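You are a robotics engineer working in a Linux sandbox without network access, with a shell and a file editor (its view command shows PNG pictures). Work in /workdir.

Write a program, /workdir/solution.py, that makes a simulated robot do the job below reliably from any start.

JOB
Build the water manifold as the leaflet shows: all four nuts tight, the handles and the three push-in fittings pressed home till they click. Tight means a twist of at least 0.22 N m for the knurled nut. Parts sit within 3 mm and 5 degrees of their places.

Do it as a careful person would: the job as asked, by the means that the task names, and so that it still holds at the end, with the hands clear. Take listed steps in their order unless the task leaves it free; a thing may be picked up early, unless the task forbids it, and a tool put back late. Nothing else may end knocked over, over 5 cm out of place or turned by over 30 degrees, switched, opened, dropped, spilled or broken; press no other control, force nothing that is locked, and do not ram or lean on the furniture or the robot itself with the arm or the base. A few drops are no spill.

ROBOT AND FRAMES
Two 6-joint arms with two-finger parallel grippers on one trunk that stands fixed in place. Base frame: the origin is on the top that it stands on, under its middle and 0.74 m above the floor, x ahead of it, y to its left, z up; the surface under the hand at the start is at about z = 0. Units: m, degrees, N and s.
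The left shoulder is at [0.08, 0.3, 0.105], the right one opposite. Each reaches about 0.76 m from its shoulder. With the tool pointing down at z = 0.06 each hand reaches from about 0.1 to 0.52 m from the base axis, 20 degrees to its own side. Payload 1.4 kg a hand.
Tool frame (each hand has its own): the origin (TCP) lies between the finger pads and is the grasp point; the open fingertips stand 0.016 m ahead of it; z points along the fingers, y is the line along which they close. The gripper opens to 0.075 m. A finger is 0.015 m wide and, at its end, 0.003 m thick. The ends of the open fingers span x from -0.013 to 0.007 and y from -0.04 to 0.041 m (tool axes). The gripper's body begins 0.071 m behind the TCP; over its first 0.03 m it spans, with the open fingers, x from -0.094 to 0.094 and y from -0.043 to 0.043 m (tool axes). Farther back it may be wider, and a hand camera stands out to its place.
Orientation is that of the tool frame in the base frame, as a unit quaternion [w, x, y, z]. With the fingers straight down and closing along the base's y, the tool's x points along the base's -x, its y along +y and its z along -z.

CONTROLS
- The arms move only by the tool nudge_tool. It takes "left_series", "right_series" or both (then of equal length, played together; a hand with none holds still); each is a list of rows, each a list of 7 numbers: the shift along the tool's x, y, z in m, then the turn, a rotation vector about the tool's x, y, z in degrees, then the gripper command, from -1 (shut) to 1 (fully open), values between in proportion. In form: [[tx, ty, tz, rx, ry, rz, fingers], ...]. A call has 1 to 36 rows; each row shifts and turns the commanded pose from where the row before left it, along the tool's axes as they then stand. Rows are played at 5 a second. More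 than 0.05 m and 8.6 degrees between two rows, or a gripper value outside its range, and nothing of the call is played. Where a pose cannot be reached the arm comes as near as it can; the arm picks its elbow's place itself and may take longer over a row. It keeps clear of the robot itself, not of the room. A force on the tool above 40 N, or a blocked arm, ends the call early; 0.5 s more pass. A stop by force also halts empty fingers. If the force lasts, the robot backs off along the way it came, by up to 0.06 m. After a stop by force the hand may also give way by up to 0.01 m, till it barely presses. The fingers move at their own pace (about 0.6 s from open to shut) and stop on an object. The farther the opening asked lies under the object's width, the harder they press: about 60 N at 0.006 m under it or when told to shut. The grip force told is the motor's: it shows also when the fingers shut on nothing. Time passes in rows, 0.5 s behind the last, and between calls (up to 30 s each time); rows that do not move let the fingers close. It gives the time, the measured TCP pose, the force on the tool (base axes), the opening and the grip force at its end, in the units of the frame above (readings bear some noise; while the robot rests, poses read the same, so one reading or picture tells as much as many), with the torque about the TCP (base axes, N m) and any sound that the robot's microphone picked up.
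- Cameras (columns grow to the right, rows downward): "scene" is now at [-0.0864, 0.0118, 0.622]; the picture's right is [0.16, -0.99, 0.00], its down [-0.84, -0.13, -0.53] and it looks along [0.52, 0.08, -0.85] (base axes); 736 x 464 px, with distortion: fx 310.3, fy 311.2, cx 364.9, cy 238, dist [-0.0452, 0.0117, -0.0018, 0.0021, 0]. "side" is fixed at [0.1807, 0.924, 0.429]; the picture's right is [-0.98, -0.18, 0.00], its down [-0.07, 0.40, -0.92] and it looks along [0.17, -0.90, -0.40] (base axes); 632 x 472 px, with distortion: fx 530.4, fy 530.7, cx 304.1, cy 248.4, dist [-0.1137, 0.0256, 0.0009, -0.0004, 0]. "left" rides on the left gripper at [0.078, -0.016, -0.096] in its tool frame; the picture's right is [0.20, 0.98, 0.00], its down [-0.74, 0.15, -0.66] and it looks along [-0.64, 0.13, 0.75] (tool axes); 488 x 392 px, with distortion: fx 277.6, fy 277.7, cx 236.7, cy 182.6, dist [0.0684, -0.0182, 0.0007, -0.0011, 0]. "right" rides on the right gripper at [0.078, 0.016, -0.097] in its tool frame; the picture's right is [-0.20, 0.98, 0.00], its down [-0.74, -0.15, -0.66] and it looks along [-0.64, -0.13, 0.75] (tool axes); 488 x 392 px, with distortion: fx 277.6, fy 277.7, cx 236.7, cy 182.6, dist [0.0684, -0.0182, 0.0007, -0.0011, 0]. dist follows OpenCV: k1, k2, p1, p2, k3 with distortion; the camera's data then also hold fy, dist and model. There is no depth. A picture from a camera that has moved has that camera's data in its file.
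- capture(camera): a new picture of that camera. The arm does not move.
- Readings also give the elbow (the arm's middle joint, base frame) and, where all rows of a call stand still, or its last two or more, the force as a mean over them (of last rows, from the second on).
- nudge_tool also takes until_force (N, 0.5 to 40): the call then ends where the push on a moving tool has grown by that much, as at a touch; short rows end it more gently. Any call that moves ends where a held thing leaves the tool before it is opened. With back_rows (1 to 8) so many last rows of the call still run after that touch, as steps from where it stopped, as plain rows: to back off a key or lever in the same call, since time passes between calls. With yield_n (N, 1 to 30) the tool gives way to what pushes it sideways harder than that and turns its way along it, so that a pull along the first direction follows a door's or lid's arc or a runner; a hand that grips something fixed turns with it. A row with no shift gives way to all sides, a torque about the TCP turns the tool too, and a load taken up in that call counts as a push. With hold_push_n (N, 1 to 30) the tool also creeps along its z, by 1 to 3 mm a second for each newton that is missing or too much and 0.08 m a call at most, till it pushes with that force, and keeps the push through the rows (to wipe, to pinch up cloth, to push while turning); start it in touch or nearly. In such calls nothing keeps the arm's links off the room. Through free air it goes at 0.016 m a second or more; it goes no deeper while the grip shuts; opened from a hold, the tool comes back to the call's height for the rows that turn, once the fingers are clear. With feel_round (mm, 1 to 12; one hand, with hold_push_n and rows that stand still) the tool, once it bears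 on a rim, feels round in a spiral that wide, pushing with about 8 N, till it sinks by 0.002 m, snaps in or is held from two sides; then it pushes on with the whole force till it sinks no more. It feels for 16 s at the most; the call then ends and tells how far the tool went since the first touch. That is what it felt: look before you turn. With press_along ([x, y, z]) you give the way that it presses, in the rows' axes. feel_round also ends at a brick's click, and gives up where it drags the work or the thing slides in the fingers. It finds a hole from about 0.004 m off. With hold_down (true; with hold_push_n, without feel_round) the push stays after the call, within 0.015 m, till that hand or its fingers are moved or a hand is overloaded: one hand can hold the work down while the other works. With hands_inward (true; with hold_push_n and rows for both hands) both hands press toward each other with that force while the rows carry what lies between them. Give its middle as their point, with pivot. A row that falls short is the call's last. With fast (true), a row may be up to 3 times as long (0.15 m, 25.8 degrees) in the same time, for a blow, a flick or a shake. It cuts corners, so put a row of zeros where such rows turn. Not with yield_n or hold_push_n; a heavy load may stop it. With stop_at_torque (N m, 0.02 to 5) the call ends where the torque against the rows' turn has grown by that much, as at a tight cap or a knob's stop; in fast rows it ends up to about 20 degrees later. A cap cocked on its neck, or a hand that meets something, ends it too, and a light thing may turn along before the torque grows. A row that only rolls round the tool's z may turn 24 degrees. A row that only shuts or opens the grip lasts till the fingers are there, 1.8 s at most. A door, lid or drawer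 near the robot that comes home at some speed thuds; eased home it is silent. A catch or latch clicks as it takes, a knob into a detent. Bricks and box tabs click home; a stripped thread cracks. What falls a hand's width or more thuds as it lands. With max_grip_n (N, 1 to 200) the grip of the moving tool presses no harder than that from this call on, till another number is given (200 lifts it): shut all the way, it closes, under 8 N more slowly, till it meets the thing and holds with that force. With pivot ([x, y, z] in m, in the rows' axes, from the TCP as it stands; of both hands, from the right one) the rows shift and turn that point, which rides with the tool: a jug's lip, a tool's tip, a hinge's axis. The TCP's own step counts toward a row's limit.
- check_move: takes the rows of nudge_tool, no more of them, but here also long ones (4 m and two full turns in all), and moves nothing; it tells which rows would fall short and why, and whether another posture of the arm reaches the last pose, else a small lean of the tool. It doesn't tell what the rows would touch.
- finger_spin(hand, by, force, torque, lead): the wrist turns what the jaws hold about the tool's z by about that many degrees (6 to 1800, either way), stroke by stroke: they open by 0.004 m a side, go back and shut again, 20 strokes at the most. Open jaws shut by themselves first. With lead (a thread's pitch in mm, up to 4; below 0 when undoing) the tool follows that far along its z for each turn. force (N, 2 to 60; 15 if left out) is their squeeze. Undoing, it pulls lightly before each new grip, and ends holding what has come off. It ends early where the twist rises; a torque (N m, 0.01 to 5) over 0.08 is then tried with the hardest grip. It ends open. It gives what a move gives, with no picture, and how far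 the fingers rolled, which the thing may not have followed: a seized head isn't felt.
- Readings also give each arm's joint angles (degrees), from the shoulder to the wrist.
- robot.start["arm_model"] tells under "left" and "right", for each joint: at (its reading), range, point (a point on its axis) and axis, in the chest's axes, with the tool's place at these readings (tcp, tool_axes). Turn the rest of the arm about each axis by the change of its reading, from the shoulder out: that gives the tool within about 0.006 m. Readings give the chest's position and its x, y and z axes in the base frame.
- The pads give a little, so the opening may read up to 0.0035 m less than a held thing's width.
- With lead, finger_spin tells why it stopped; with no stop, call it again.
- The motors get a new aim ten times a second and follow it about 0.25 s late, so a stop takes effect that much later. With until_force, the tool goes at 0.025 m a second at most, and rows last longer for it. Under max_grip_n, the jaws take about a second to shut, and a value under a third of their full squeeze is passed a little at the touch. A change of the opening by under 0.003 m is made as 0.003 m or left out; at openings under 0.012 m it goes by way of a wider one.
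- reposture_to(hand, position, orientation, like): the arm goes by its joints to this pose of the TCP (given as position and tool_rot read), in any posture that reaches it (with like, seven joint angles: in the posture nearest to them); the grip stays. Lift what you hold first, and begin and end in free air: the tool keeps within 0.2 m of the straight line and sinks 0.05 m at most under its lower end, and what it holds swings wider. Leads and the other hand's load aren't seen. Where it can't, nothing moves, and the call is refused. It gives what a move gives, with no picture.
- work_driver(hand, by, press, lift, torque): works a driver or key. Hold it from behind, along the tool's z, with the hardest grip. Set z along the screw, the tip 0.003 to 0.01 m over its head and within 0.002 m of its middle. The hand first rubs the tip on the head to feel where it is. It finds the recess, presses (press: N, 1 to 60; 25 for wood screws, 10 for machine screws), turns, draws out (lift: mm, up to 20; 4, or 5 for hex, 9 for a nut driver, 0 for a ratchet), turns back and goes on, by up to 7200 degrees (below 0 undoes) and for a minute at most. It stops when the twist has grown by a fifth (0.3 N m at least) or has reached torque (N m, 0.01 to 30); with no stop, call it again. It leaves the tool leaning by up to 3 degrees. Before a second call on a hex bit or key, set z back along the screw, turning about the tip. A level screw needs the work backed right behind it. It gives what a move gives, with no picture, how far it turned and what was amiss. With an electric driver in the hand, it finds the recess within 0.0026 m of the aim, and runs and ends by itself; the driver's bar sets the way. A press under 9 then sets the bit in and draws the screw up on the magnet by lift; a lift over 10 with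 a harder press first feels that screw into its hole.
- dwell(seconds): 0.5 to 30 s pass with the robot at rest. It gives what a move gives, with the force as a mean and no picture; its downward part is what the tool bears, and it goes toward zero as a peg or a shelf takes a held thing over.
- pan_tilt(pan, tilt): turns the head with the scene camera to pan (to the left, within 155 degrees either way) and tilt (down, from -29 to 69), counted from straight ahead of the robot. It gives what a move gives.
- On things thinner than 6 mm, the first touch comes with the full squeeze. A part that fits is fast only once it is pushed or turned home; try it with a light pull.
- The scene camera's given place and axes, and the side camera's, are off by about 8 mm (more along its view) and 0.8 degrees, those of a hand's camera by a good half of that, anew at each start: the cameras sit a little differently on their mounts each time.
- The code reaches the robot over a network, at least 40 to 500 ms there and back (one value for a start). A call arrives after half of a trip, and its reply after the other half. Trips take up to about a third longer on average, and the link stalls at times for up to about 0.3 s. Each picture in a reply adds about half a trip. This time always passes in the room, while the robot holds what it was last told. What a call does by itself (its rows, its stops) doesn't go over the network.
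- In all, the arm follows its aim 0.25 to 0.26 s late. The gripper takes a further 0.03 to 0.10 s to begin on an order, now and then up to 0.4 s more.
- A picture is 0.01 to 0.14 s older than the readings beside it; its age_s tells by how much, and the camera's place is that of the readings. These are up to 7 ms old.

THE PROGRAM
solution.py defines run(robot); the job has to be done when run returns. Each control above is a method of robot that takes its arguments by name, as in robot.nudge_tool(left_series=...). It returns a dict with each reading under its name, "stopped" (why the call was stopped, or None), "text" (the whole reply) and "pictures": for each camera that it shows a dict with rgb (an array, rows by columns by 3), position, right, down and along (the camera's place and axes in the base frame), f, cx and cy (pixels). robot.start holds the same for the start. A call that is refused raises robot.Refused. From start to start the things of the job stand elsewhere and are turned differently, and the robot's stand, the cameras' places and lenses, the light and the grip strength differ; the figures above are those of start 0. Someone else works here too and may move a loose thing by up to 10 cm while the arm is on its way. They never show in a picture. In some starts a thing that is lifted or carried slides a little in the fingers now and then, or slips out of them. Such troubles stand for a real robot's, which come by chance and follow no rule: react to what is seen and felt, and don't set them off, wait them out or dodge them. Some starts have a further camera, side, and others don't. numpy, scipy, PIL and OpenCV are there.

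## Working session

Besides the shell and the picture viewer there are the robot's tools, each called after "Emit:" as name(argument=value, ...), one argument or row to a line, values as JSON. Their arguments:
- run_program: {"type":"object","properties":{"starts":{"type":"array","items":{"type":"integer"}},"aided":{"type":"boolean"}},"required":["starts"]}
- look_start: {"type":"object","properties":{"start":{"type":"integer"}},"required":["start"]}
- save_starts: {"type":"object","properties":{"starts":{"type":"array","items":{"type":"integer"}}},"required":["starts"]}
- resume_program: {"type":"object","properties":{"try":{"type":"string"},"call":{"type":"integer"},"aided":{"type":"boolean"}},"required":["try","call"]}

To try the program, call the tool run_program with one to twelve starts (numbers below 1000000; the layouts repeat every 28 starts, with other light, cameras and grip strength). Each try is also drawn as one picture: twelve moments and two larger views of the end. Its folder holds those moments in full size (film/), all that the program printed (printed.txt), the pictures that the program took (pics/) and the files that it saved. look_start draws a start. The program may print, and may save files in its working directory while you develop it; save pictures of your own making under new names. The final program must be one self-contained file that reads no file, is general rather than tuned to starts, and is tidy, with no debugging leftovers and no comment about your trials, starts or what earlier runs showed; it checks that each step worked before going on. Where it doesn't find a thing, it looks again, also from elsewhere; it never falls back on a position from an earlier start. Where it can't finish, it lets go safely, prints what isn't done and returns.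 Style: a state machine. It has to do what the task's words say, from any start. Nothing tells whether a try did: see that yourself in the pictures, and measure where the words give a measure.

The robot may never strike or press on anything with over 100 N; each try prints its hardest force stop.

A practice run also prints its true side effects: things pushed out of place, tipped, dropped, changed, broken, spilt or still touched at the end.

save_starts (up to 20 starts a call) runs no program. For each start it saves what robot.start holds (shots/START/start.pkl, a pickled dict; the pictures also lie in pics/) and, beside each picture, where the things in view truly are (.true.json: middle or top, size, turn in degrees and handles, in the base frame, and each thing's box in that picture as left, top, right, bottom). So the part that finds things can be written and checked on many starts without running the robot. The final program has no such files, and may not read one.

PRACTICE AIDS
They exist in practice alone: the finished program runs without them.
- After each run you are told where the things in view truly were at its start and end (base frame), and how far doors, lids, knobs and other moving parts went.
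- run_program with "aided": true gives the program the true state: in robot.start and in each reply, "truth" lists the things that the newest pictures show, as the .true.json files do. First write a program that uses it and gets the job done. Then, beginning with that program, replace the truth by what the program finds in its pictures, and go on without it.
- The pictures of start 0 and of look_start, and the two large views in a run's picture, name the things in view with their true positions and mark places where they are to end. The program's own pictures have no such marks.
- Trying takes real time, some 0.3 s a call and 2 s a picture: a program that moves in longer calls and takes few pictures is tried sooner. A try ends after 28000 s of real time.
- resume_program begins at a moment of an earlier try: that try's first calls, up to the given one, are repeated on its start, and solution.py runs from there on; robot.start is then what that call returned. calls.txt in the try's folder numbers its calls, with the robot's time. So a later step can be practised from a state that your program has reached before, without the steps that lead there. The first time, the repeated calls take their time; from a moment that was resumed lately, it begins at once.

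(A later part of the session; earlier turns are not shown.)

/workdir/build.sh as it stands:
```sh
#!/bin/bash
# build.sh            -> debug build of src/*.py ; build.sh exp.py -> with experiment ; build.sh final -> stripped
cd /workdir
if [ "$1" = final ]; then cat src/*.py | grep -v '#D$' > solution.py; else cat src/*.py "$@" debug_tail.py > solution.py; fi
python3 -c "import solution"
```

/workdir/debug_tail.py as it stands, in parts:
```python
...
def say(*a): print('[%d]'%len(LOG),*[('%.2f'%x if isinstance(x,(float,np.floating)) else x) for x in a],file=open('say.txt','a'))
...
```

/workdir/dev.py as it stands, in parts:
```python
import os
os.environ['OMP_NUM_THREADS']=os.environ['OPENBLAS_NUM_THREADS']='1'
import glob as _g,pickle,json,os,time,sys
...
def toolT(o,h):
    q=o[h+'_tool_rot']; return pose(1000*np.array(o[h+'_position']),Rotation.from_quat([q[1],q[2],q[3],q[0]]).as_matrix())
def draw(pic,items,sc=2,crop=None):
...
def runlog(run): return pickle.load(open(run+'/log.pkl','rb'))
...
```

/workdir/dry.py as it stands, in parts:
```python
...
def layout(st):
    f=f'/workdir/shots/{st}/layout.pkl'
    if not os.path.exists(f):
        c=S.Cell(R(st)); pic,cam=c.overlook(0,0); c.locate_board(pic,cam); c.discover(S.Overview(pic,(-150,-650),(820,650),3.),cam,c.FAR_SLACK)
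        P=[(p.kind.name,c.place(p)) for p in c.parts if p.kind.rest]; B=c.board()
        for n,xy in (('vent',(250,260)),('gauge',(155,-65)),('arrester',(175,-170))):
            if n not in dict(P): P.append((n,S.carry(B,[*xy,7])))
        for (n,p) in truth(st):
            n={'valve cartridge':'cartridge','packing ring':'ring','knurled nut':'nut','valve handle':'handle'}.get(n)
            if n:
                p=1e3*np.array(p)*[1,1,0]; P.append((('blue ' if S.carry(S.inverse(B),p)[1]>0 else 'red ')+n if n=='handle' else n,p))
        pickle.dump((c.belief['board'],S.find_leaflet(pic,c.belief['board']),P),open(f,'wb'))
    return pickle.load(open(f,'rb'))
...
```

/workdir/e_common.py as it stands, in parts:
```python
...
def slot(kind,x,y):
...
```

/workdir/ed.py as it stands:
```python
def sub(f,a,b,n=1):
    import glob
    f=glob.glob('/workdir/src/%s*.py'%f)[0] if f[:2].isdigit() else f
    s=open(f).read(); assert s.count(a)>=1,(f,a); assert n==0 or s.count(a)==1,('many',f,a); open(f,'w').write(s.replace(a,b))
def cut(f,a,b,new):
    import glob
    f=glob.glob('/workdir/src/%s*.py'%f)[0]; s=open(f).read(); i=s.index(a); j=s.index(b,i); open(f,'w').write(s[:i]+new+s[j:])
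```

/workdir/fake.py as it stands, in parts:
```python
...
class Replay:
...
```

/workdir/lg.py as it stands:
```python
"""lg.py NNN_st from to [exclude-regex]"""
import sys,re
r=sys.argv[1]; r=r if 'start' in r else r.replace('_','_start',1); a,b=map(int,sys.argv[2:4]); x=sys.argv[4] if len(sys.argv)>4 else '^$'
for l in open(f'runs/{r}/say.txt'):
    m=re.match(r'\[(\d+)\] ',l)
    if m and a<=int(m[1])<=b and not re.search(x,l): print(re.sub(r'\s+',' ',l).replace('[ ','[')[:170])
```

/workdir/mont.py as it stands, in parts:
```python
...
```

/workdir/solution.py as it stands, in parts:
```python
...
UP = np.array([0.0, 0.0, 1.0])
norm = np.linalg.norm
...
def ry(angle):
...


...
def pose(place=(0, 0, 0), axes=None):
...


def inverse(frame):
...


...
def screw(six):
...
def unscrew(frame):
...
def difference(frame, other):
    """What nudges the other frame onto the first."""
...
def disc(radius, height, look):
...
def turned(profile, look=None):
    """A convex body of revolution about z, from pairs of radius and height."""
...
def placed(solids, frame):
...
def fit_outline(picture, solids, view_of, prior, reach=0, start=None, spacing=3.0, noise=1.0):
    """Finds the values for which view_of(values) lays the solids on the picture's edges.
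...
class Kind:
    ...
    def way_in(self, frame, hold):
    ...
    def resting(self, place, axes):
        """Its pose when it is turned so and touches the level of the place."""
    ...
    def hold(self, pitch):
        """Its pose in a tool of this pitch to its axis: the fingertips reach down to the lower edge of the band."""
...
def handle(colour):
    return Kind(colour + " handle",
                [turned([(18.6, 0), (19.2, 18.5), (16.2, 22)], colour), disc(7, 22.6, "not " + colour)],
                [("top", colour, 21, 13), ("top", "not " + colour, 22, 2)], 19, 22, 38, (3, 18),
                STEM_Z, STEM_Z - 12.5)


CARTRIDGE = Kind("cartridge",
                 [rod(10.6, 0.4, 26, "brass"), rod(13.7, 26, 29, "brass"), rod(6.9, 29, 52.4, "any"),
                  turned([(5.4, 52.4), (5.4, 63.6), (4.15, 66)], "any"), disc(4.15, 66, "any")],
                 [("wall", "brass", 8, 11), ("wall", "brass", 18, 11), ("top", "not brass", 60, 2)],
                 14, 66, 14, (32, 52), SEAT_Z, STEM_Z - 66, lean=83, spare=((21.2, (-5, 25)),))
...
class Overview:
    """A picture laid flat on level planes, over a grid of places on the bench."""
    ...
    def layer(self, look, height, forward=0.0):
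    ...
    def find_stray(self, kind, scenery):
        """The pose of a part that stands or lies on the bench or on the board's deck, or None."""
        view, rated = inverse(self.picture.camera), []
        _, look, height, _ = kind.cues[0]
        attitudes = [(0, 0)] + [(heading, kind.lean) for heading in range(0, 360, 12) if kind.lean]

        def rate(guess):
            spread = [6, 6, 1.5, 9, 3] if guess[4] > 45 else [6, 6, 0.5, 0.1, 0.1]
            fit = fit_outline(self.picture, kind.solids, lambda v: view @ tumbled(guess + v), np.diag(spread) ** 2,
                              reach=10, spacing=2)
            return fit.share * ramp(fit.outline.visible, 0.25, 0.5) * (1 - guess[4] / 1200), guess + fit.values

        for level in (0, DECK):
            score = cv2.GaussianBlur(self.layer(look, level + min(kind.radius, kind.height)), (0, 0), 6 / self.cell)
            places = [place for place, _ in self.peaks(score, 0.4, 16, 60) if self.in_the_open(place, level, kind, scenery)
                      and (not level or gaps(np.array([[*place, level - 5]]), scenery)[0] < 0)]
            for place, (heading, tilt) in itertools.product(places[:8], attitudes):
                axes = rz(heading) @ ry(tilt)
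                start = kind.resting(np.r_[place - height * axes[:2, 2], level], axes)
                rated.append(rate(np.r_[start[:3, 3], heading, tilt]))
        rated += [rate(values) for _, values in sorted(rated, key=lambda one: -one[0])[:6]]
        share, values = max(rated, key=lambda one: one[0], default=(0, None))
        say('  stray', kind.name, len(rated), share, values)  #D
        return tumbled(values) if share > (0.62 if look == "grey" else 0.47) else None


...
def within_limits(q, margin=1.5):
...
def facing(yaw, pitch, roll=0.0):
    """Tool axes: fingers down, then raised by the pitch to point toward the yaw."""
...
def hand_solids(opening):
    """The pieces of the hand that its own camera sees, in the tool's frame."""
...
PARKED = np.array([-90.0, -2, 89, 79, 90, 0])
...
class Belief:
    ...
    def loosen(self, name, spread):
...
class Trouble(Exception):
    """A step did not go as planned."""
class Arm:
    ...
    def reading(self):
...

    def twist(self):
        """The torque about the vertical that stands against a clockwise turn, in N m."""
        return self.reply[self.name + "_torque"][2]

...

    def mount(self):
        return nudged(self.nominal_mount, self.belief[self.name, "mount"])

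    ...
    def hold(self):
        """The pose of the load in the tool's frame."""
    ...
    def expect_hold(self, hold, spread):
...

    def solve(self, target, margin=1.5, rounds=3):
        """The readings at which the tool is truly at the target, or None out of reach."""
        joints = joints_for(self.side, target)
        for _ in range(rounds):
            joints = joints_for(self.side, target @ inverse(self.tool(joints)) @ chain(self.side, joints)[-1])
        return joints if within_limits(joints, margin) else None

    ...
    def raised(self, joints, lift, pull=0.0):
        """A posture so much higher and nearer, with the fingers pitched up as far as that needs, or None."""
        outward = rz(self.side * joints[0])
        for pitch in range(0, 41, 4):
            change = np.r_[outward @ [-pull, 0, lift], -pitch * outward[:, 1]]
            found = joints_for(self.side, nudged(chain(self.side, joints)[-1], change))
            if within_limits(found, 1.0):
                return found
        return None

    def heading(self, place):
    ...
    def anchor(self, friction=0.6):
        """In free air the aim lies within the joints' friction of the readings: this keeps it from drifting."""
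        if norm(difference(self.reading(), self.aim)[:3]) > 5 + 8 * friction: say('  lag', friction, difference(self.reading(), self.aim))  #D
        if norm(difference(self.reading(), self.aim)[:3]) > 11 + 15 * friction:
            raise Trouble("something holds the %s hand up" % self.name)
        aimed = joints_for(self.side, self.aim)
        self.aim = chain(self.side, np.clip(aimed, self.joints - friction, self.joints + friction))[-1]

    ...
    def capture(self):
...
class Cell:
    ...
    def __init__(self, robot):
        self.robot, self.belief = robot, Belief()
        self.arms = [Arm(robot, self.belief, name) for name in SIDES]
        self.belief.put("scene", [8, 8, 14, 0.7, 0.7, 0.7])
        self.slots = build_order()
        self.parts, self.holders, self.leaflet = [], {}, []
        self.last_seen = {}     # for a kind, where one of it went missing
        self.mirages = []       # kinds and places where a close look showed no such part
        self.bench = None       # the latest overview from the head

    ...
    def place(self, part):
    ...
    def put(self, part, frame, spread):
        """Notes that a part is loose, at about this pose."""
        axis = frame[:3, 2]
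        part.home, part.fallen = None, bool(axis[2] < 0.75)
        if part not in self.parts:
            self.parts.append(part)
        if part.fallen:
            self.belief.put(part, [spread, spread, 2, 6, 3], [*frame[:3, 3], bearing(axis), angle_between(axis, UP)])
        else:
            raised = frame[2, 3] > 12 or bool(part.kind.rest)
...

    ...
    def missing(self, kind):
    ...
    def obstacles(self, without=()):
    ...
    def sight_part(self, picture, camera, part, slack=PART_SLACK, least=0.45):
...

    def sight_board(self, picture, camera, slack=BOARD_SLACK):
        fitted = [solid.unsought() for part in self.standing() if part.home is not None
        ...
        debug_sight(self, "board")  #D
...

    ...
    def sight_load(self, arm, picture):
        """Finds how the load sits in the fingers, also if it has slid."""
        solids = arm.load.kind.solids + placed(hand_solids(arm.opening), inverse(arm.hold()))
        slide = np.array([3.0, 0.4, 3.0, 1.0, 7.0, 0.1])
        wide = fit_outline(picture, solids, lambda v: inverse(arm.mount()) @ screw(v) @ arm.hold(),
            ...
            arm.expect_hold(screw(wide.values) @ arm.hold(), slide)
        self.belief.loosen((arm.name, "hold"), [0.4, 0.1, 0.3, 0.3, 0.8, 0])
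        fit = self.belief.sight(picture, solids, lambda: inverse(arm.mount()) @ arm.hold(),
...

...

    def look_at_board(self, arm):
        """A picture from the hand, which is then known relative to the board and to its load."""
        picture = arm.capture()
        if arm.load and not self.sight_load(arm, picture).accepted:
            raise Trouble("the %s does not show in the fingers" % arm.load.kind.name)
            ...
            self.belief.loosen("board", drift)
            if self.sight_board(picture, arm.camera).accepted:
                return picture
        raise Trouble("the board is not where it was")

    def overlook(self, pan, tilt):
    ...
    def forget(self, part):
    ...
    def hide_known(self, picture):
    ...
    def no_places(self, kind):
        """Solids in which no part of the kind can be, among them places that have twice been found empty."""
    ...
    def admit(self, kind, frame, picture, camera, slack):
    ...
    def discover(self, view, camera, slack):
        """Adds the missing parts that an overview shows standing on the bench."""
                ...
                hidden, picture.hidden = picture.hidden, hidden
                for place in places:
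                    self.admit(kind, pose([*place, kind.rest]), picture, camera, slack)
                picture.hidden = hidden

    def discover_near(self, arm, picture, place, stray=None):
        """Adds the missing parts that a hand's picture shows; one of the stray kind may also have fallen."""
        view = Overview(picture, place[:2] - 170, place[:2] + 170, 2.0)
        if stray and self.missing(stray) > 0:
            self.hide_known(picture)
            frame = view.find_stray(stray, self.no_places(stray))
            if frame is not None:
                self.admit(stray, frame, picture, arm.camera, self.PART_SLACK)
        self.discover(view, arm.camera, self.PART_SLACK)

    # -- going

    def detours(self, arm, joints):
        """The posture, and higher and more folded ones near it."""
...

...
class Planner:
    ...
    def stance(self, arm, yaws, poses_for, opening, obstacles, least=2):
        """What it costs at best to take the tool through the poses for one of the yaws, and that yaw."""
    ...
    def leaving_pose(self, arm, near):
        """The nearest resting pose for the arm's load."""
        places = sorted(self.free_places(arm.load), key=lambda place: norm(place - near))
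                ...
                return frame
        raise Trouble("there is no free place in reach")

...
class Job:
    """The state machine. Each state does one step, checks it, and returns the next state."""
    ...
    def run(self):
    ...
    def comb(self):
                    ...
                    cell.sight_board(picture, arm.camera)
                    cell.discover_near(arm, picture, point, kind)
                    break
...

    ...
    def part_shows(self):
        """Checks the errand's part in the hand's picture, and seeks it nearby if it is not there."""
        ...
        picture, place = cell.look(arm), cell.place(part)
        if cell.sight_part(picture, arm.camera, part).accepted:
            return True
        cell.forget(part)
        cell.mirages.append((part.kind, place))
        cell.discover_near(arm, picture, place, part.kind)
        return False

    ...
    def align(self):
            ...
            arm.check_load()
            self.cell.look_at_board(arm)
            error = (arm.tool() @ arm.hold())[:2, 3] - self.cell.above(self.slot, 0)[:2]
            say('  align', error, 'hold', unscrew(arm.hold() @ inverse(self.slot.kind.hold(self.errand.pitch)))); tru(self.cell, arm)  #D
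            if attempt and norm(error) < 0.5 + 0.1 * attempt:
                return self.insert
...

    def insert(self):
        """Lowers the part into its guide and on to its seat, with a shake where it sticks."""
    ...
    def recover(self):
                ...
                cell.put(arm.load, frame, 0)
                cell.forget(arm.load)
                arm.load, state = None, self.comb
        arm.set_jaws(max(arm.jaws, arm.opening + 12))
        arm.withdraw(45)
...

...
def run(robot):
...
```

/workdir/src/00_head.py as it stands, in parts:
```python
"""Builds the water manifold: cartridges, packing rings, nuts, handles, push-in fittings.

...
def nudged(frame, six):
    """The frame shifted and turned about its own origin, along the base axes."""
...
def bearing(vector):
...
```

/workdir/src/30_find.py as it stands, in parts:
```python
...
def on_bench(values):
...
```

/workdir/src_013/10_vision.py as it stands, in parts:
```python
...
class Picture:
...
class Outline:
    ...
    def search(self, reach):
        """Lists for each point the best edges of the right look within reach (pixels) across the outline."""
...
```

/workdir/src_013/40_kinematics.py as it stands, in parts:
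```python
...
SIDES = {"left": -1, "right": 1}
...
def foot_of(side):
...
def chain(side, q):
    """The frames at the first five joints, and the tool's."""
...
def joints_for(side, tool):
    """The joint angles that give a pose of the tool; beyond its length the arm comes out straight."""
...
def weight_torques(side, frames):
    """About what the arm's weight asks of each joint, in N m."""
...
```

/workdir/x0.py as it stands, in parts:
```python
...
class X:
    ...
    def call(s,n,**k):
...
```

View /workdir/v/a.jpg

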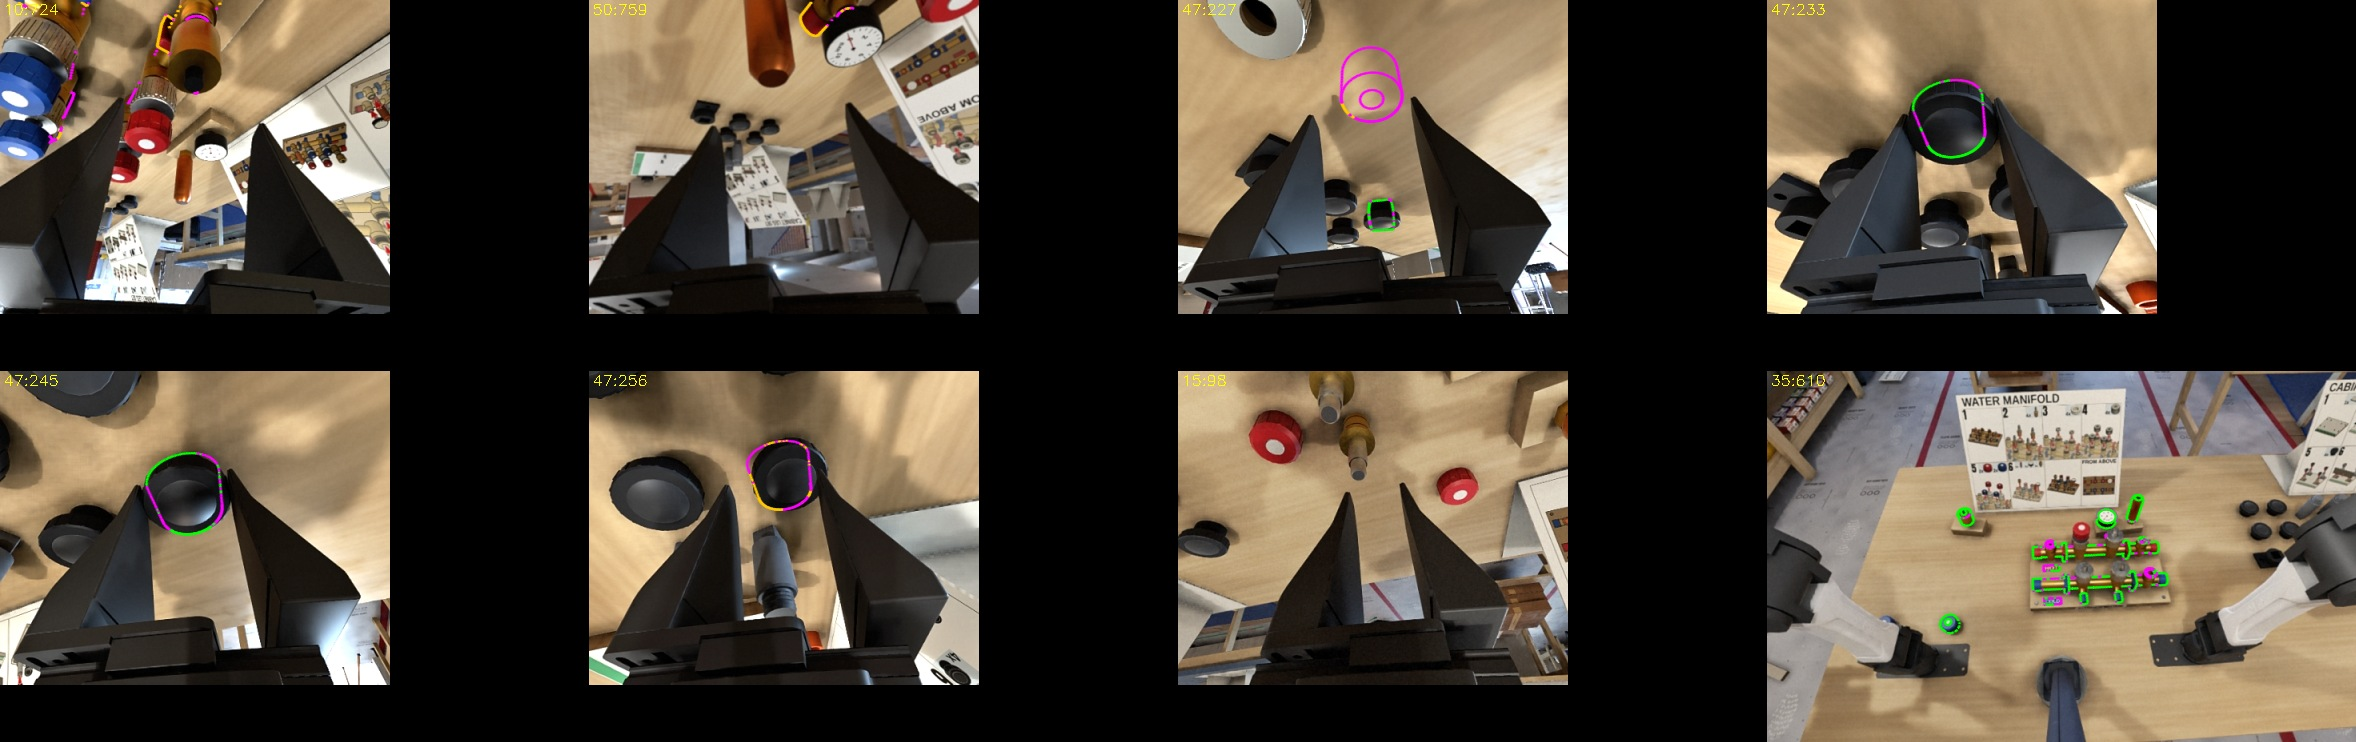

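```bash
cd /workdir && cat > nuts.py <<'EOF'
"""nuts.py NNN: per nut: strokes, last fitted height, twists in tighten, truth"""
import sys,glob,re
for d in sorted(glob.glob(f'runs/{sys.argv[1]}_start*'),key=lambda d:int(d.split('start')[1].split('_')[0])):
    out=[];st=''
    for l in open(d+'/say.txt'):
        w=l.split()
        if len(w)<3: continue
        if w[1]=='STATE':
            if st=='tighten': out.append('%s n%d z%.1f T%s y%s %s'%(who,n,z,T[-1],Y and round((Y[0]-Y[-1]+180)%360-180),tz))
            st=w[2]
            if st=='reach_nut': n=0;T=[];Y=[];tz='';who=w[3][0]+':'+w[5][1]+w[7][0]
        if w[1]=='stroke': n+=1
        if w[1]=='fitted' and w[2]=='nut': z=float(w[-1])
        if w[1]=='more': T.append(re.search(r'T \[.*?([-\d.]+)\]',l)[1])
        if w[1]=='truth' and st=='tighten': Y.append(float(re.search(r'yaw (\S+)',l)[1])); tz=re.search(r'(\d+)\. ?\]',l)[1]
    print(d.split('start')[1],' | '.join(out))
EOF
python3 nuts.py 014; grep -n 'STATE tighten' runs/014_start41/say.txt | tail -1
```

```text
6 r:hr n7 z72.6 T0.62 y3 85 | l:cl n7 z72.9 T0.83 y2 86 | l:hl n7 z72.7 T0.66 y4 85 | r:cr n7 z72.9 T0.62 y4 85
10 l:cl n7 z72.7 T0.47 y1 85 | r:hr n7 z73.1 T0.69 y3 85 | l:hl n7 z72.6 T0.69 y5 85 | r:cr n7 z73.1 T0.65 y3 85
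11 r:hr n7 z72.5 T0.61 y4 85 | l:cl n7 z73.1 T0.58 y3 85 | l:hl n7 z72.6 T0.64 y3 85 | r:cr n7 z73.0 T0.55 y2 86
14 l:cl n7 z73.2 T0.64 y4 85 | r:cr n7 z73.0 T0.64 y4 85 | r:hr n7 z72.8 T0.59 y3 85 | l:hl n7 z72.8 T0.75 y2 85
15 r:cr n7 z72.8 T0.67 y4 85 | l:cl n7 z73.1 T0.64 y2 85 | r:hr n7 z72.7 T0.57 y3 86 | l:hl n7 z72.7 T0.61 y3 86
30 r:cr n7 z72.7 T0.47 y3 85 | r:cl n7 z72.3 T0.52 y3 85 | r:hl n7 z72.5 T0.44 y2 85 | r:hr n7 z72.6 T0.55 y3 85
35 r:cr n7 z72.9 T0.55 y2 85 | l:cl n7 z72.8 T0.63 y2 85 | l:hl n7 z72.8 T0.7 y2 85 | r:hr n7 z72.7 T0.62 y3 86
40 r:hl n7 z73.1 T0.44 y2 85 | r:cl n7 z73.0 T0.6 y4 85 | r:cr n7 z73.1 T0.56 y3 85 | r:hr n7 z73.1 T0.51 y4 85
41 l:hl n7 z72.7 T0.67 y4 85 | r:cr n7 z73.0 T0.63 y4 86 | l:cl n7 z73.2 T0.57 y3 85 | r:hr n7 z72.8 T0.64 y4 85
47 l:cl n7 z73.0 T0.54 y2 85 | l:hl n7 z72.9 T0.44 y1 85 | r:hr n7 z72.5 T0.6 y3 85 | r:cr n7 z73.1 T0.57 y3 85
50 r:cr n7 z73.4 T0.65 y4 85 | r:cl n7 z72.8 T0.61 y4 85 | r:hr n7 z73.0 T0.62 y4 85 | r:hl n7 z72.5 T0.61 y5 85
54 r:hl n7 z72.3 T0.51 y2 85 | r:cr n7 z73.0 T0.6 y3 85 | r:cl n7 z72.7 T0.54 y2 85 | r:hr n7 z72.9 T0.57 y2 86
755:[578] STATE tighten right nut (hot pipe, right) t 1613.90
```

```bash
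cd /workdir && ls runs/014_start15 && cat fake.py && cp solution.py sol_014.py && cp -r src src_014
```

```text
calls.txt
film
film.png
log.pkl
pics
printed.txt
say.txt
solution.py
"""replay a logged run offline:  python3 fake.py runs/008_start0  (runs solution.py against the logged replies)"""
import sys,pickle,cv2,glob,os,numpy as np
_F={}
def load_pic(run,i,cam,meta):
    if run not in _F:
        calls=[n+1 for n,l in enumerate(pickle.load(open(run+'/log.pkl','rb'))['log']) if l[0]=='capture']
        fs=sorted(glob.glob(run+'/pics/*.png'),key=lambda f:int(os.path.basename(f).split('_')[0]))
        _F[run]=dict(zip(calls,fs[-len(calls):]))
    assert cam in _F[run][i]
    return dict(meta,rgb=cv2.imread(_F[run][i])[...,::-1].copy())
class Done(BaseException): pass
class Replay:
    class Refused(Exception): pass
    def __init__(s,run,upto=None): d=pickle.load(open(run+'/log.pkl','rb')); s.run=os.path.abspath(run); s.log=d['log'][:upto]; s.start=d['start']; s.i=0
    def __getattr__(s,n):
        def f(**k):
            if s.i>=len(s.log): raise Done('end of log')
            m,_,o=s.log[s.i]; s.i+=1
            if m!=n: raise Done(f'diverged at {s.i}: {n} vs logged {m}')
            return dict(o,pictures={c:load_pic(s.run,s.i,c,p) for c,p in o['pictures'].items()})
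        return f
if __name__=='__main__':
    import solution; r=Replay(sys.argv[1],int(sys.argv[2]) if sys.argv[2:] else None); os.chdir('/tmp')
    try: solution.run(r)
    except Done as e: print(e)
```

```bash
cd /workdir && mkdir -p snaps && cat > snap.py <<'EOF'
"""snap.py NNN_st call...: replays the run's own solution.py and pickles the Job just before these calls.
   from snap import load; job,pic=load('014_15',98)  gives the Job under the present solution.py (+ that call's picture)"""
import os
os.environ['OMP_NUM_THREADS']=os.environ['OPENBLAS_NUM_THREADS']='1'
import sys,pickle,fake,gc
def rdir(r): return '/workdir/runs/'+(r if 'start' in r else r.replace('_','_start',1))
def load(r,call):
    import solution as S
    rob=fake.Replay(rdir(r)); rob.i=call-1
    class U(pickle.Unpickler):
        def persistent_load(s,i): return rob if i=='robot' else None if i=='none' else {k.name:k for k in S.KINDS}[i]
    j=U(open(f'/workdir/snaps/{r}_{call}.pkl','rb')).load(); new=S.Job(rob)
    for a,b in [(j,new),(j.cell,new.cell),(j.planner,new.planner),*zip(j.cell.arms,new.cell.arms)]:
        for k,v in vars(b).items(): vars(a).setdefault(k,v)
    S.say=lambda *a:print('   ',*[('%.2f'%x if isinstance(x,float) else x) for x in a])
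    return j
if __name__=='__main__':
    r=sys.argv[1]; calls=set(map(int,sys.argv[2:])); sys.path.insert(0,rdir(r)); import solution as S
    rob=fake.Replay(rdir(r),max(calls)); os.chdir('/tmp')
    class P(pickle.Pickler):
        def persistent_id(s,o):
            if isinstance(o,(W,fake.Replay)): return 'robot'
            if isinstance(o,S.Kind): return o.name
    class W:
        start,Refused=rob.start,rob.Refused
        def __getattr__(s,n):
            if rob.i+1 in calls: job.cell.belief.trace=None; job.cell.bench.layers={}; P(open(f'/workdir/snaps/{r}_{rob.i+1}.pkl','wb')).dump(job)
            return getattr(rob,n)
    S.say=S.tru=S.st=S.debug_sight=lambda *a,**k:0; S.print=S.say
    job=S.Job(W())
    try: job.run()
    except fake.Done as e: print(r,e)
EOF
time (printf '%s\n' "014_15 98 325" "014_10 778" "014_30 600" "014_35 654" "014_54 645" "014_11 545" "014_41 592" "014_47 227" | xargs -P2 -L1 python3 snap.py); ls -la snaps | head -5
```

```text
014_10 end of log
014_15 end of log
014_30 end of log
014_35 diverged at 262: nudge_tool vs logged capture
014_11 diverged at 243: nudge_tool vs logged capture
014_54 end of log
014_41 end of log
014_47 end of log
total 63344
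drwxr-xr-x  2 agent agent    4096 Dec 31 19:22 .
drwxr-xr-x 12 agent agent    4096 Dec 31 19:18 ..
-rw-r--r--  1 agent agent 9263698 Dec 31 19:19 014_10_778.pkl
-rw-r--r--  1 agent agent 9414239 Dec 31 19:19 014_15_325.pkl
real	3m43.302s
user	7m10.858s
sys	0m7.192s
```

```bash
cd /workdir && cat > t2.py <<'EOF'
from ed import *
sub('20','''[turned([(18.6, 0), (19.2, 18.5), (16.2, 22)], colour), disc(7, 22.6, "not " + colour)],''',
'''[turned([(18.6, 0), (19.2, 18.5), (16.2, 22)], colour + "|dark"), disc(7, 22.6, "not dark|not " + colour)],''')
# strays
sub('30','''            score = cv2.GaussianBlur(self.layer(look, level + min(kind.radius, kind.height)), (0, 0), 6 / self.cell)
''','''            layers = [self.layer(one, level + min(kind.radius, kind.height)) for one in looks]
            score = cv2.GaussianBlur(np.prod(layers, 0), (0, 0), 6 / self.cell)
''')
sub('30','''        attitudes = [(0, 0)]''','''        looks = [look] + ["not dark"] * (look == "grey")
        attitudes = [(0, 0)]''')
sub('30','''                              reach=10, spacing=2)''','''                              reach=10 if guess[4] > 45 else 25, spacing=2)''')
sub('30','(0.62 if look == "grey" else 0.47)','(0.47 if kind is CARTRIDGE else 0.62)')
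cut('70','        view = Overview(picture, place[:2] - 170','    # -- going','''        view = Overview(picture, place[:2] - 170, place[:2] + 170, 2.0)
        hidden = picture.hidden.copy()
        self.discover(view, arm.camera, self.PART_SLACK)
        if stray and self.missing(stray) > 0:
            picture.hidden = hidden
            self.hide_known(picture)
            frame = view.find_stray(stray, self.no_places(stray))
            if frame is not None:
                self.admit(stray, frame, picture, arm.camera, self.PART_SLACK)

''')
sub('70','''        self.mirages = [] ''','''        self.dropped = set()    # the kinds of which one may be lying about
        self.mirages = [] ''')
sub('70','''        if part.fallen:
''','''        if part.fallen:
            self.dropped.add(part.kind)
''')
sub('80','cell.discover_near(arm, picture, point, kind)','cell.discover_near(arm, picture, point, kind if kind in cell.dropped | {CARTRIDGE} else None)')
sub('80','cell.discover_near(arm, picture, place, part.kind)','cell.discover_near(arm, picture, place, part.kind if part.kind in cell.dropped else None)')
sub('80','''                cell.forget(arm.load)
''','''                cell.forget(arm.load)
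                cell.dropped.add(arm.load.kind)
''')
# loosened retries
sub('80','''        if cell.sight_part(picture, arm.camera, part).accepted:
            return True''','''        if cell.sight_close(arm, picture, part):
            return True''')
sub('70','''    def sight_board(self''','''    def sight_close(self, arm, picture, part):
        """Whether a loose part shows to a hand: just where it is expected, or else nearby."""
        if self.sight_part(picture, arm.camera, part, least=0.64).accepted:
            return True
        self.belief.loosen(part, [5, 5, 0, 5 * part.fallen, 0])
        arm.doubt()
        return self.sight_part(picture, arm.camera, part, least=0.5).accepted

    def sight_board(self''')
sub('70','''            if self.sight_board(picture, arm.camera).accepted:
                return picture
''','''            if self.sight_board(picture, arm.camera).accepted:
                return picture
            arm.doubt()
''')
sub('60','''    def mount(self):''','''    def doubt(self):
        """Allows for the hand being farther from its reckoned pose than usual."""
        self.belief.loosen((self.name, "play"), [1.5, 1.5, 3.0, 0.5, 0.5, 0.5])

    def mount(self):''')
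# load
cut('70','        slide = np.array([3.0','        self.belief.loosen((arm.name, "hold")','''        slide, slid, share = np.array([3.0, 0.4, 3.0, 1.0, 7.0, 0.1]), np.zeros(6), 0.45
        for along, about in itertools.product((0, -7, -14, 7), (0, -14, 14)):
            start = arm.hold() @ pose(along * UP) @ inverse(arm.hold())
            start = pose(axes=ry(about)) @ start
            fit = fit_outline(picture, solids, lambda v: inverse(arm.mount()) @ screw(v) @ start @ arm.hold(),
                              np.diag(slide ** 2), reach=24, spacing=2.0)
            say('  wide', along, about, fit.share, unscrew(screw(fit.values) @ start))  #D
            if fit.share > share + 0.06 * bool(along or about):
                slid, share = unscrew(screw(fit.values) @ start), fit.share
            if share > 0.6:
                break
        if norm(slid[::2] / slide[::2]) > 0.7:
            arm.expect_hold(screw(slid) @ arm.hold(), slide)
            solids = arm.load.kind.solids + placed(hand_solids(arm.opening), inverse(arm.hold()))
''')
sub('70','''    def look_at_board(self, arm):
        """A picture from the hand, which is then known relative to the board and to its load."""
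        picture = arm.capture()
        if arm.load and not self.sight_load(arm, picture).accepted:''','''    def look_at_board(self, arm, by_feel=False):
        """A picture from the hand, which is then known relative to the board and to its load.
        By feel, a load that does not show well is taken to sit as it was gripped."""
        picture = arm.capture()
        if arm.load and not self.sight_load(arm, picture).accepted and not by_feel:''')
sub('80','''            self.cell.look_at_board(arm)
            error =''','''            self.cell.look_at_board(arm, by_feel=self.slot.troubles > 1)
            error =''')
sub('80','norm(error) < 0.5 + 0.1 * attempt','norm(error) < 0.45 + 0.2 * attempt')
# limits
sub('60','''    def solve(self''','''    def can_take(self, joints, margin):
        """Whether the joints keep a margin from their limits, both as they read and as they truly stand."""
        return within_limits(joints, margin) and within_limits(joints + self.belief[self.name, "offsets"] * WRIST_JOINTS, margin)

    def solve(self''')
sub('60','return joints if within_limits(joints, margin) else None','return joints if self.can_take(joints, margin) else None')
sub('60','if within_limits(found, 1.0):','if self.can_take(found, 1.0):')
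sub('60','''        return within_limits(joints, margin) and within_limits(joints + self.belief[self.name, "offsets"] * WRIST_JOINTS, margin)''',
'''        truly = joints + self.belief[self.name, "offsets"] * [1, 1, 0, 1, 1, 1]
        return within_limits(joints, margin) and within_limits(truly, margin)''')
sub('60','''        if norm(difference(self.reading(), self.aim)[:3]) > 11 + 15 * friction:
''','''        if self.lag() > 11 + 15 * friction and np.abs(self.joints - PARKED).max() > 15:
''')
sub('60','''    def twist(self):''','''    def lag(self):
        return norm(difference(self.reading(), self.aim)[:3])

    def twist(self):''')
# last resort for setting down
sub('75','''        raise Trouble("there is no free place in reach")''','''        for place in places:
            frame = arm.load.kind.resting(place, facing(arm.heading(place), 10) @ arm.hold()[:3, :3])
            way = arm.load.kind.way_in(frame, arm.hold())
            if self.stance(arm, [(0, 0)], lambda _: way, arm.opening + 16, self.cell.obstacles())[1] is not None:
                return frame
        raise Trouble("there is no free place in reach")''')
sub('75','''"""The nearest resting pose for the arm's load."""''','''"""The nearest resting pose for the arm's load; failing that, any pose in which it touches the bench."""''')
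EOF
python3 t2.py && ./build.sh && cat > t.py <<'EOF'
from snap import load
import solution as S,time
for r,c in (('014_15',98),('014_15',325),('014_30',600),('014_35',654),('014_11',545),('014_41',592),('014_47',227)):
    j=load(r,c); print(r,c); print(j.part_shows())
for r,c in (('014_10',778),('014_54',645)):
    j=load(r,c); print(r,c); j.cell.look_at_board(j.arm)
EOF
python3 t.py | tr -s ' '
```

```text
014_15 98
 see cartridge NO 0.07 n13 vis0.76 m0 [-0.8 0.5 0. 0.1 0.1 0.1]
 see cartridge ok 0.81 n160 vis0.78 m9 [-15.2 -7.7 -2.2 -0.3 -0.6 -1.2]
True
014_15 325
 see nut NO 0.16 n41 vis1.00 m2 [ 2. -0.4 0.1 0.2 -0.2 -0.2]
 see nut ok 0.93 n253 vis1.00 m5 [-9.6 -2. -6.2 -0.5 -0.2 -0.3]
True
014_30 600
 see blue handle ok 0.84 n118 vis0.93 m0 [ 0.4 -0. 0.3 0.2 -0.2 -0.1]
TrueTraceback (most recent call last):
  File "/workdir/t.py", line 4, in <module>
    j=load(r,c); print(r,c); print(j.part_shows())
  File "/workdir/snap.py", line 12, in load
    j=U(open(f'/workdir/snaps/{r}_{call}.pkl','rb')).load(); new=S.Job(rob)
        ~~~~^^^^^^^^^^^^^^^^^^^^^^^^^^^^^^^^^^^^^^^
FileNotFoundError: [Errno 2] No such file or directory: '/workdir/snaps/014_35_654.pkl'
```

```bash
cd /workdir && cat > inn.py <<'EOF'
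import sys,glob,re,numpy as np
for r in sys.argv[1:]:
  for d in sorted(glob.glob(f'runs/{r}_start*'),key=lambda d:int(d.split('start')[1].split('_')[0])):
    D={'left':[],'right':[]};B={'left':[],'right':[]}; first=False
    for l in open(d+'/say.txt'):
        w=l.split()
        if len(w)<4: continue
        if w[1]=='STATE': st,h=w[2],w[3]; first=True
        if w[1]=='see' and first and w[2]!='load':
            first=False
            if ' ok ' in l:
                v=np.array(re.search(r'\[([^\[]*)\]\s*$',l)[1].split(),float)
                if st=='approach': D[h].append(round(np.linalg.norm(v[:3])))
                if st=='align': B[h].append(round(np.linalg.norm(v[:3])))
    print(d[5:].replace('_start',' '),*[h[0]+' '+','.join(map(str,D[h]))+' b%d'%max(B[h]+[0]) for h in D],sep=' | ')
EOF
python3 inn.py 011 014; cat > t.py <<'EOF'
from snap import load
import solution as S,time
for r,c in (('014_41',592),('014_47',227)):
    j=load(r,c); print(r,c); print(j.part_shows())
for r,c in (('014_10',778),('014_54',645)):
    j=load(r,c); print(r,c); j.cell.look_at_board(j.arm)
for c in (98,325):
    j=load('014_15',c); b=j.cell.belief; print(j.arm.joints,*[b['right',k] for k in('offsets','sag','stand','mount','play')],b['board'],b['scene'])
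    print(*[S.np.sqrt(b.covariance.diagonal()[b.blocks['right',k]]).round(2).tolist() for k in('offsets','sag','stand')])
EOF
python3 t.py | tr -s ' '; python3 lg.py 014_15 14 24
```

```text
011 0 | l 4,2,2,3,1,2,2,6 b1 | r 8,1,2,0,2,1,3,2,1,1,2 b1
011 2 | l  b0 | r 5,1,1,0,2,1,1,1,2,2,1,2 b2
011 3 | l 6,3,2,4,4,3,1,5 b1 | r 7,2,1,1,2,2,1,2,2,2,1 b1
011 5 | l 3,3,1,1,3,2,3,2 b2 | r 8,1,1,2,1,2,1,1,3,1,1 b1
011 7 | l 5,2,3,2 b2 | r 4,1,1,2,1,2,1,1,2,2 b1
011 8 | l 1,2,6,3,5,4,2,2,5 b2 | r 7,3,3,2,1,2,1,2,1,2,1 b1
011 12 | l  b0 | r 1,1,8,5,3,2,1,2 b4
011 13 | l 5,2 b1 | r 1,7,2,1,1,1,0,1,0,0,1,0,0,1 b1
011 17 | l 3,1,2,1,2,1,2,4 b1 | r 5,2,4,2,2,2,1,3,2,2,1 b1
011 19 | l 1,1 b1 | r 6,5 b1
011 23 | l 7,6,3 b2 | r 7,1,1,2,3,2,1,1,2,5,3,3,5,2,1,1 b2
011 26 | l  b0 | r 6,6,1,9,2,2 b2
014 6 | l 1,8,7,2,5,4 b2 | r 3,1,1,1,1,2,1,1,2,2,1,1,2 b2
014 10 | l 6,2,2,3,3,1,2,2,4 b2 | r 2,9,5,3,1,4,1,2,9,2,2,1 b2
014 11 | l 1,1,2,1,2 b1 | r 4,2,1,1,1,2,1,5 b1
014 14 | l 0,4,3,2,4,3,1,1,4 b2 | r 5,2,4,2,2,3,3,2,1,2,1,2,1 b1
014 15 | l 9,1,2,1,1,3,2,1,1,7 b3 | r 2,1,1,1,2,2,7,4,2 b6
014 30 | l  b0 | r 4,6,3,2,2,1,1,1,2,2,2,2,3,2,1,2,1,2 b1
014 35 | l 1,7,4,3,4,2,2 b2 | r 8,2,3,2,1,1,3,1,2,1 b1
014 40 | l  b0 | r 8,3,9,4,1,2,1,2,3,2,2,0,1,2,2,1,2,4,2,3 b2
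014 41 | l 5,3,3,5,2 b1 | r 6,1,1,2,3,3,2,1,2,2,2 b1
014 47 | l 3,1,2,3,2,1,1,2,4 b1 | r 1,4,2,1,7,3,1,1,2,2,1,1,1 b3
014 50 | l 5,4 b0 | r 11,2,4,1,1,0,1,0,2,2,1,0,2,1,3,1,2,1,3 b2
014 54 | l 3,2,2 b1 | r 6,2,1,0,2,1,2,2,2,3,2,2,3,1,2 b2
014_41 592
 see red handle NO 0.06 n8 vis0.93 m1 [-0.9 1.9 2. 0.1 0. 0. ]
 see red handle NO 0.06 n8 vis0.92 m0 [-0.9 2.2 1.6 -0. -0. -0. ]
 forget red handle [ 294.8 -466.1 0. ]
 see red handle ok 0.94 n142 vis0.71 m1 [-0.3 -0.5 2. -1.2 -0.1 -0.3]
 found red handle [ 248.3 -438.9 0. 0. 0. ]
False
014_47 227
 see nut NO 0.07 n19 vis1.00 m5 [ 4.1 -3.7 -3.6 -0. -0. -0. ]
 see nut NO 0.09 n27 vis1.00 m4 [ 0.6 -9.2 -6.1 0.2 -0.1 -0.2]
 forget nut [ 257.3 -432.3 0. ]
 see nut ok 0.87 n195 vis0.58 m0 [ 0.7 0.6 -1.6 0.2 0. -0.1]
 found nut [ 187.3 -428.1 0. 0. 0. ]
False
014_10 778
 wide 0 0 0.38 [-2.9 0.3 -6.8 0.9 0.9 -0. ]
 wide 0 -14 0.34 [ 7.1 -0.1 2.4 -0. -13.8 0. ]
 wide 0 14 0.39 [-4.7 0.1 -4.6 0.9 14.9 0.1]
 wide -7 0 0.41 [ 5.6 0.1 7.3 0.2 2. -0. ]
 wide -7 -14 0.32 [ -1.2 0. 12.2 0.6 -10.2 -0.1]
 wide -7 14 0.33 [ 6.6 0.1 10.8 0. 19.1 0. ]
 wide -14 0 0.67 [ 5.8 -0.4 12.7 -0.2 -0.6 0. ]
 see load ok 0.69 n121 vis0.84 m0 [-0. -0.1 -0.3 0. -0. 0. ]
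 see board ok 0.71 n253 vis0.20 m1 [-1. -0.2 0.3 -0.2 -0.1 -0.1]
014_54 645
 wide 0 0 0.81 [ 0.4 -0. -0.8 -0.1 -0.1 0. ]
 see load ok 0.82 n107 vis0.86 m1 [-0.1 0.2 -0.6 -0.3 0.1 0.1]
 see board ok 0.69 n387 vis0.34 m1 [ 0.4 0.2 0. 0. 0.1 -0. ]
[-6.3 14.6 91.4 58.5 86.8 1. ] [-0.3 1.5 -0.5 3.3 3. -1.1] [0. 0. 0. 0.4 1.3 0. ] [ 1.8 1.1 0.6 -0.1 0.6 -0. ] [ 0.7 -4.4 -0.1 0.3 -0.1 -0.3] [-0. 0. 0. 0. 0. 0.] [307. -99.8 0.2] [ 2.8 1.3 -0.3 0.8 0.2 0.8]
[0.46, 0.52, 0.46, 0.28, 0.41, 0.57] [0.0, 0.03, 0.05, 0.15, 0.79, 0.0] [1.41, 1.4, 0.95, 0.28, 0.48, 0.1]
[-16.5 -3.8 121.7 46.5 87.5 -0.1] [-0.4 1.7 0. 3.7 2.2 -0.6] [ 0. -0. 0.1 0.4 1.2 0. ] [ 8.7 2.3 -0.1 -0.1 -0.6 -0. ] [ 0.6 -4.4 -0.2 0.3 -0. -0.3] [0. 0. 0. 0. 0. 0.] [ 307.7 -100.3 0. ] [2.7 1.9 2.9 1. 0.2 1.1]
[0.27, 0.34, 0.37, 0.24, 0.15, 0.28] [0.0, 0.02, 0.05, 0.15, 0.79, 0.0] [1.13, 1.23, 0.91, 0.13, 0.2, 0.1]
[19] see fingers ok 0.88 n273 vis0.97 m3 [4.5 -0.4 0.1 0.2 0.2 0.4] 
[19] see board ok 0.78 n806 vis0.67 m13 [24.7 17.9 3.2 -4.1 1.7 3.5] 
[21] see fingers ok 0.85 n272 vis1.00 m0 [0.1 0. 0. -0. -0.1 -0. ] 
[21] see board ok 0.79 n811 vis0.60 m6 [0.7 -1.7 0.5 -0.1 0.2 0.1] 
[23] see fingers ok 0.85 n271 vis1.00 m1 [0.1 0.1 0.1 -0.1 -0.1 -0. ] 
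[23] see board ok 0.77 n548 vis0.44 m5 [-1.9 -1.3 -0.3 -0. -0.4 -0.2] 
[23] right [-0.2 1.3 -0.3 3.3 3. -1.3] [0. 0. 0. 0.4 1.3 0. ] [1.5 0.9 0.5 -0.1 0.5 -0. ] [0.7 -4.4 -0.1 0.3 -0.1 -0.3] [305.1 -99.6 0.6] 
[23] STATE choose right cartridge (hot pipe, left) t 106.40 
[23] table [[2.3 2.3 2.3 2.3] 
[23] errand 1.88 left 10 [473.3 95.4 0. ] cartridge (cold pipe, left) None 
[23] STATE approach left cartridge (cold pipe, left) t 106.40 
```

```bash
cd /workdir; cat > armfit.py <<'EOF'
"""fit arm error models to a run's sightings (aided truth)"""
from dev import *
from scipy.optimize import least_squares
np.set_printoptions(precision=1)
def data(r,h):
    D=runlog('runs/'+r.replace('_','_start')); L=D['log']; out=[]; side=SIDES[h]; Q={}; q=None; way=np.zeros(6)
    for i,(n,k,o) in enumerate(L,1):
        if h+'_tool_rot' in o:
            q2=joints_for(side,toolT(o,h))
            if q is not None: way=np.clip(way+(q2-q)/1.0,-1,1)
            q=q2
        Q[i]=q,way
    N={'cartridge':'valve cartridge','ring':'packing ring','nut':'knurled nut','red handle':'valve handle','blue handle':'valve handle'}
    for d in D['dump']:
        o=L[d['call']-1][2]
        if h not in o['pictures'] or not d['ok'] or d['share']<.6: continue
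        if d['name']=='board': out.append((*Q[d['call']],d['view'],None,d['call']))
        elif d['name'] in N:
            m=o['pictures'][h]; C=pose(1e3*np.array(m['position']),np.array([m['right'],m['down'],m['along']]).T); p=(C@d['view'])[:3,3]
            T=[1e3*np.array(t['centre'])*[1,1,0] for t in o.get('truth',[]) if t['name']==N[d['name']] and t['centre'][2]<.04]
            if T:
                t=min(T,key=lambda t:norm(t-p))
                if norm(t-p)<45: out.append((*Q[d['call']],d['view'],t,d['call']))
        if 'M' not in Q: m=o['pictures'][h]; Q['M']=inverse(chain(side,Q[d['call']][0])[-1])@Picture(dict(m,rgb=np.zeros((8,8,3)))).given
    B=[x for x in out if x[3] is None]
    return B[:3]+B[3::3]+[x for x in out if x[3] is not None],Q['M']
def fit(r,h,extra):
    X,M=data(r,h); side=SIDES[h]
    sd=dict(off=[.8,.8,.7,1.8,2.2,2.6],sag=[1e-4,.03,.05,.15,.8,1e-4],stand=[1.5,1.5,1,.3,.6,.1],mount=[4,4,4,.35,.35,.35],board=[1e-3]*3,gain=[1e-4]*6,back=[1e-4]*6); sd.update(extra)
    cut_=np.cumsum([len(v) for v in sd.values()])[:-1]; S=np.concatenate(list(sd.values()))
    b=[x for x in X if x[3] is None][0]; B0=chain(side,b[0])[-1]@M@b[2]; b0=min(([310,-100,0],[260,-100,0],[361,-205,45]),key=lambda b:norm(np.subtract(b,[*B0[:2,3],bearing(B0[:3,0])])*[1,1,5]))
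    def res(v,full=0):
        P=dict(zip(sd,np.split(v*S,cut_))); foot=pose(foot_of(side)); St=nudged(foot,P['stand'])@inverse(foot); R=[]
        for q,w,view,t,c in X:
            C=St@chain(side,q+P['off']+P['gain']/100*(q-[20,10,90,70,90,0])+P['back']*w+(P['sag']+[0,.04,.05,.4,1.2,0])*weight_torques(side,chain(side,q)))[-1]@nudged(M,P['mount'])@view
            R.append(difference(C@pose([0,0,60]),on_bench(b0+P['board'])@pose([0,0,60]))*[1,1,1,4,4,4] if t is None else np.r_[C[:3,3]-t,0,0,0])
        return (P,np.array(R)) if full else np.r_[np.ravel(R),v]
    s=least_squares(res,0*S,max_nfev=6); P,R=res(s.x,1)
    print(r,h,'cost %.0f n%d'%(2*s.cost,len(X)),'max %.1f'%norm(R[:,:3],axis=1).max(),'off',P['off'],*[f'{k} {P[k]}' for k in extra])
    return X,R
if __name__=='__main__':
    for a in sys.argv[1:]:
        r,h=a.split(':')
        for e in ({},dict(gain=[3]*6),dict(back=[1]*6),dict(stand=[8,8,3,.5,.6,.1])): X,R=fit(r,h,e)
EOF
timeout 500 python3 armfit.py 014_15:right 014_15:left 014_10:right 011_0:right | tr -s ' '
```

```text
014_15 right cost 292 n42 max 2.0 off [0.9 0.5 0.7 4.3 2. 0.2]
014_15 right cost 259 n42 max 3.2 off [ 0.9 0.9 0.8 3.6 1.9 -0. ] gain [-1.3 -1.4 -0.4 -0.2 -0.7 -0.2]
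014_15 right cost 277 n42 max 2.1 off [0.8 0.7 0.7 4.2 2. 0. ] back [-0.1 -0. -0. -0. -0. -0. ]
014_15 right cost 83 n42 max 2.1 off [ 1. -0.1 0.7 4.6 2.1 0.2] stand [22.8 -0.4 -3.8 -0.1 -0.7 0. ]
014_15 left cost 64 n38 max 2.4 off [-0.2 1.1 0. -0.5 -0.7 0.9]
014_15 left cost 62 n38 max 2.4 off [-0.2 1. 0.3 -0.7 -0.7 1. ] gain [ 0.2 -0.1 -0.1 0.2 -0.5 -0.1]
014_15 left cost 59 n38 max 2.3 off [-0.2 1.1 0.1 -0.5 -0.8 0.9] back [-0.1 -0. -0. 0. 0. -0. ]
014_15 left cost 63 n38 max 2.3 off [-0.2 1.2 0. -0.6 -0.8 0.9] stand [-0.7 1.5 -0.1 0. -1.6 0. ]
014_10 right cost 306 n41 max 7.7 off [-0.1 -0.6 -0.5 -4.3 0.2 -1. ]
014_10 right cost 260 n41 max 7.0 off [-0.2 -0.8 -0.7 -3.2 0.3 -1. ] gain [ 1. 0.2 -1. -2.1 -2. 0.1]
014_10 right cost 290 n41 max 7.1 off [-0.1 -0.6 -0.8 -4. 0.2 -1. ] back [-0. 0. -0. -0.2 0.1 -0.1]
014_10 right cost 133 n41 max 6.9 off [-0.2 -0. -0.8 -4.3 0.2 -1.1] stand [-20.3 3.1 -4.5 -0.1 -0.4 -0. ]
011_0 right cost 59 n41 max 1.6 off [ 0.1 -0.4 0.8 0.2 0.3 -0.6]
011_0 right cost 50 n41 max 1.6 off [ 0.2 -0.2 0.2 0.9 0.3 -0.6] gain [-0.2 -0.4 -0.3 -1.5 -0.8 -0. ]
011_0 right cost 53 n41 max 1.5 off [ 0.1 -0.3 0.6 0.3 0.3 -0.7] back [-0.1 -0. -0. -0.1 0. -0. ]
011_0 right cost 44 n41 max 1.6 off [ 0.2 -0.6 0.7 0.3 0.3 -0.6] stand [ 5.9 1. -1.3 -0.1 -0.5 0. ]
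```

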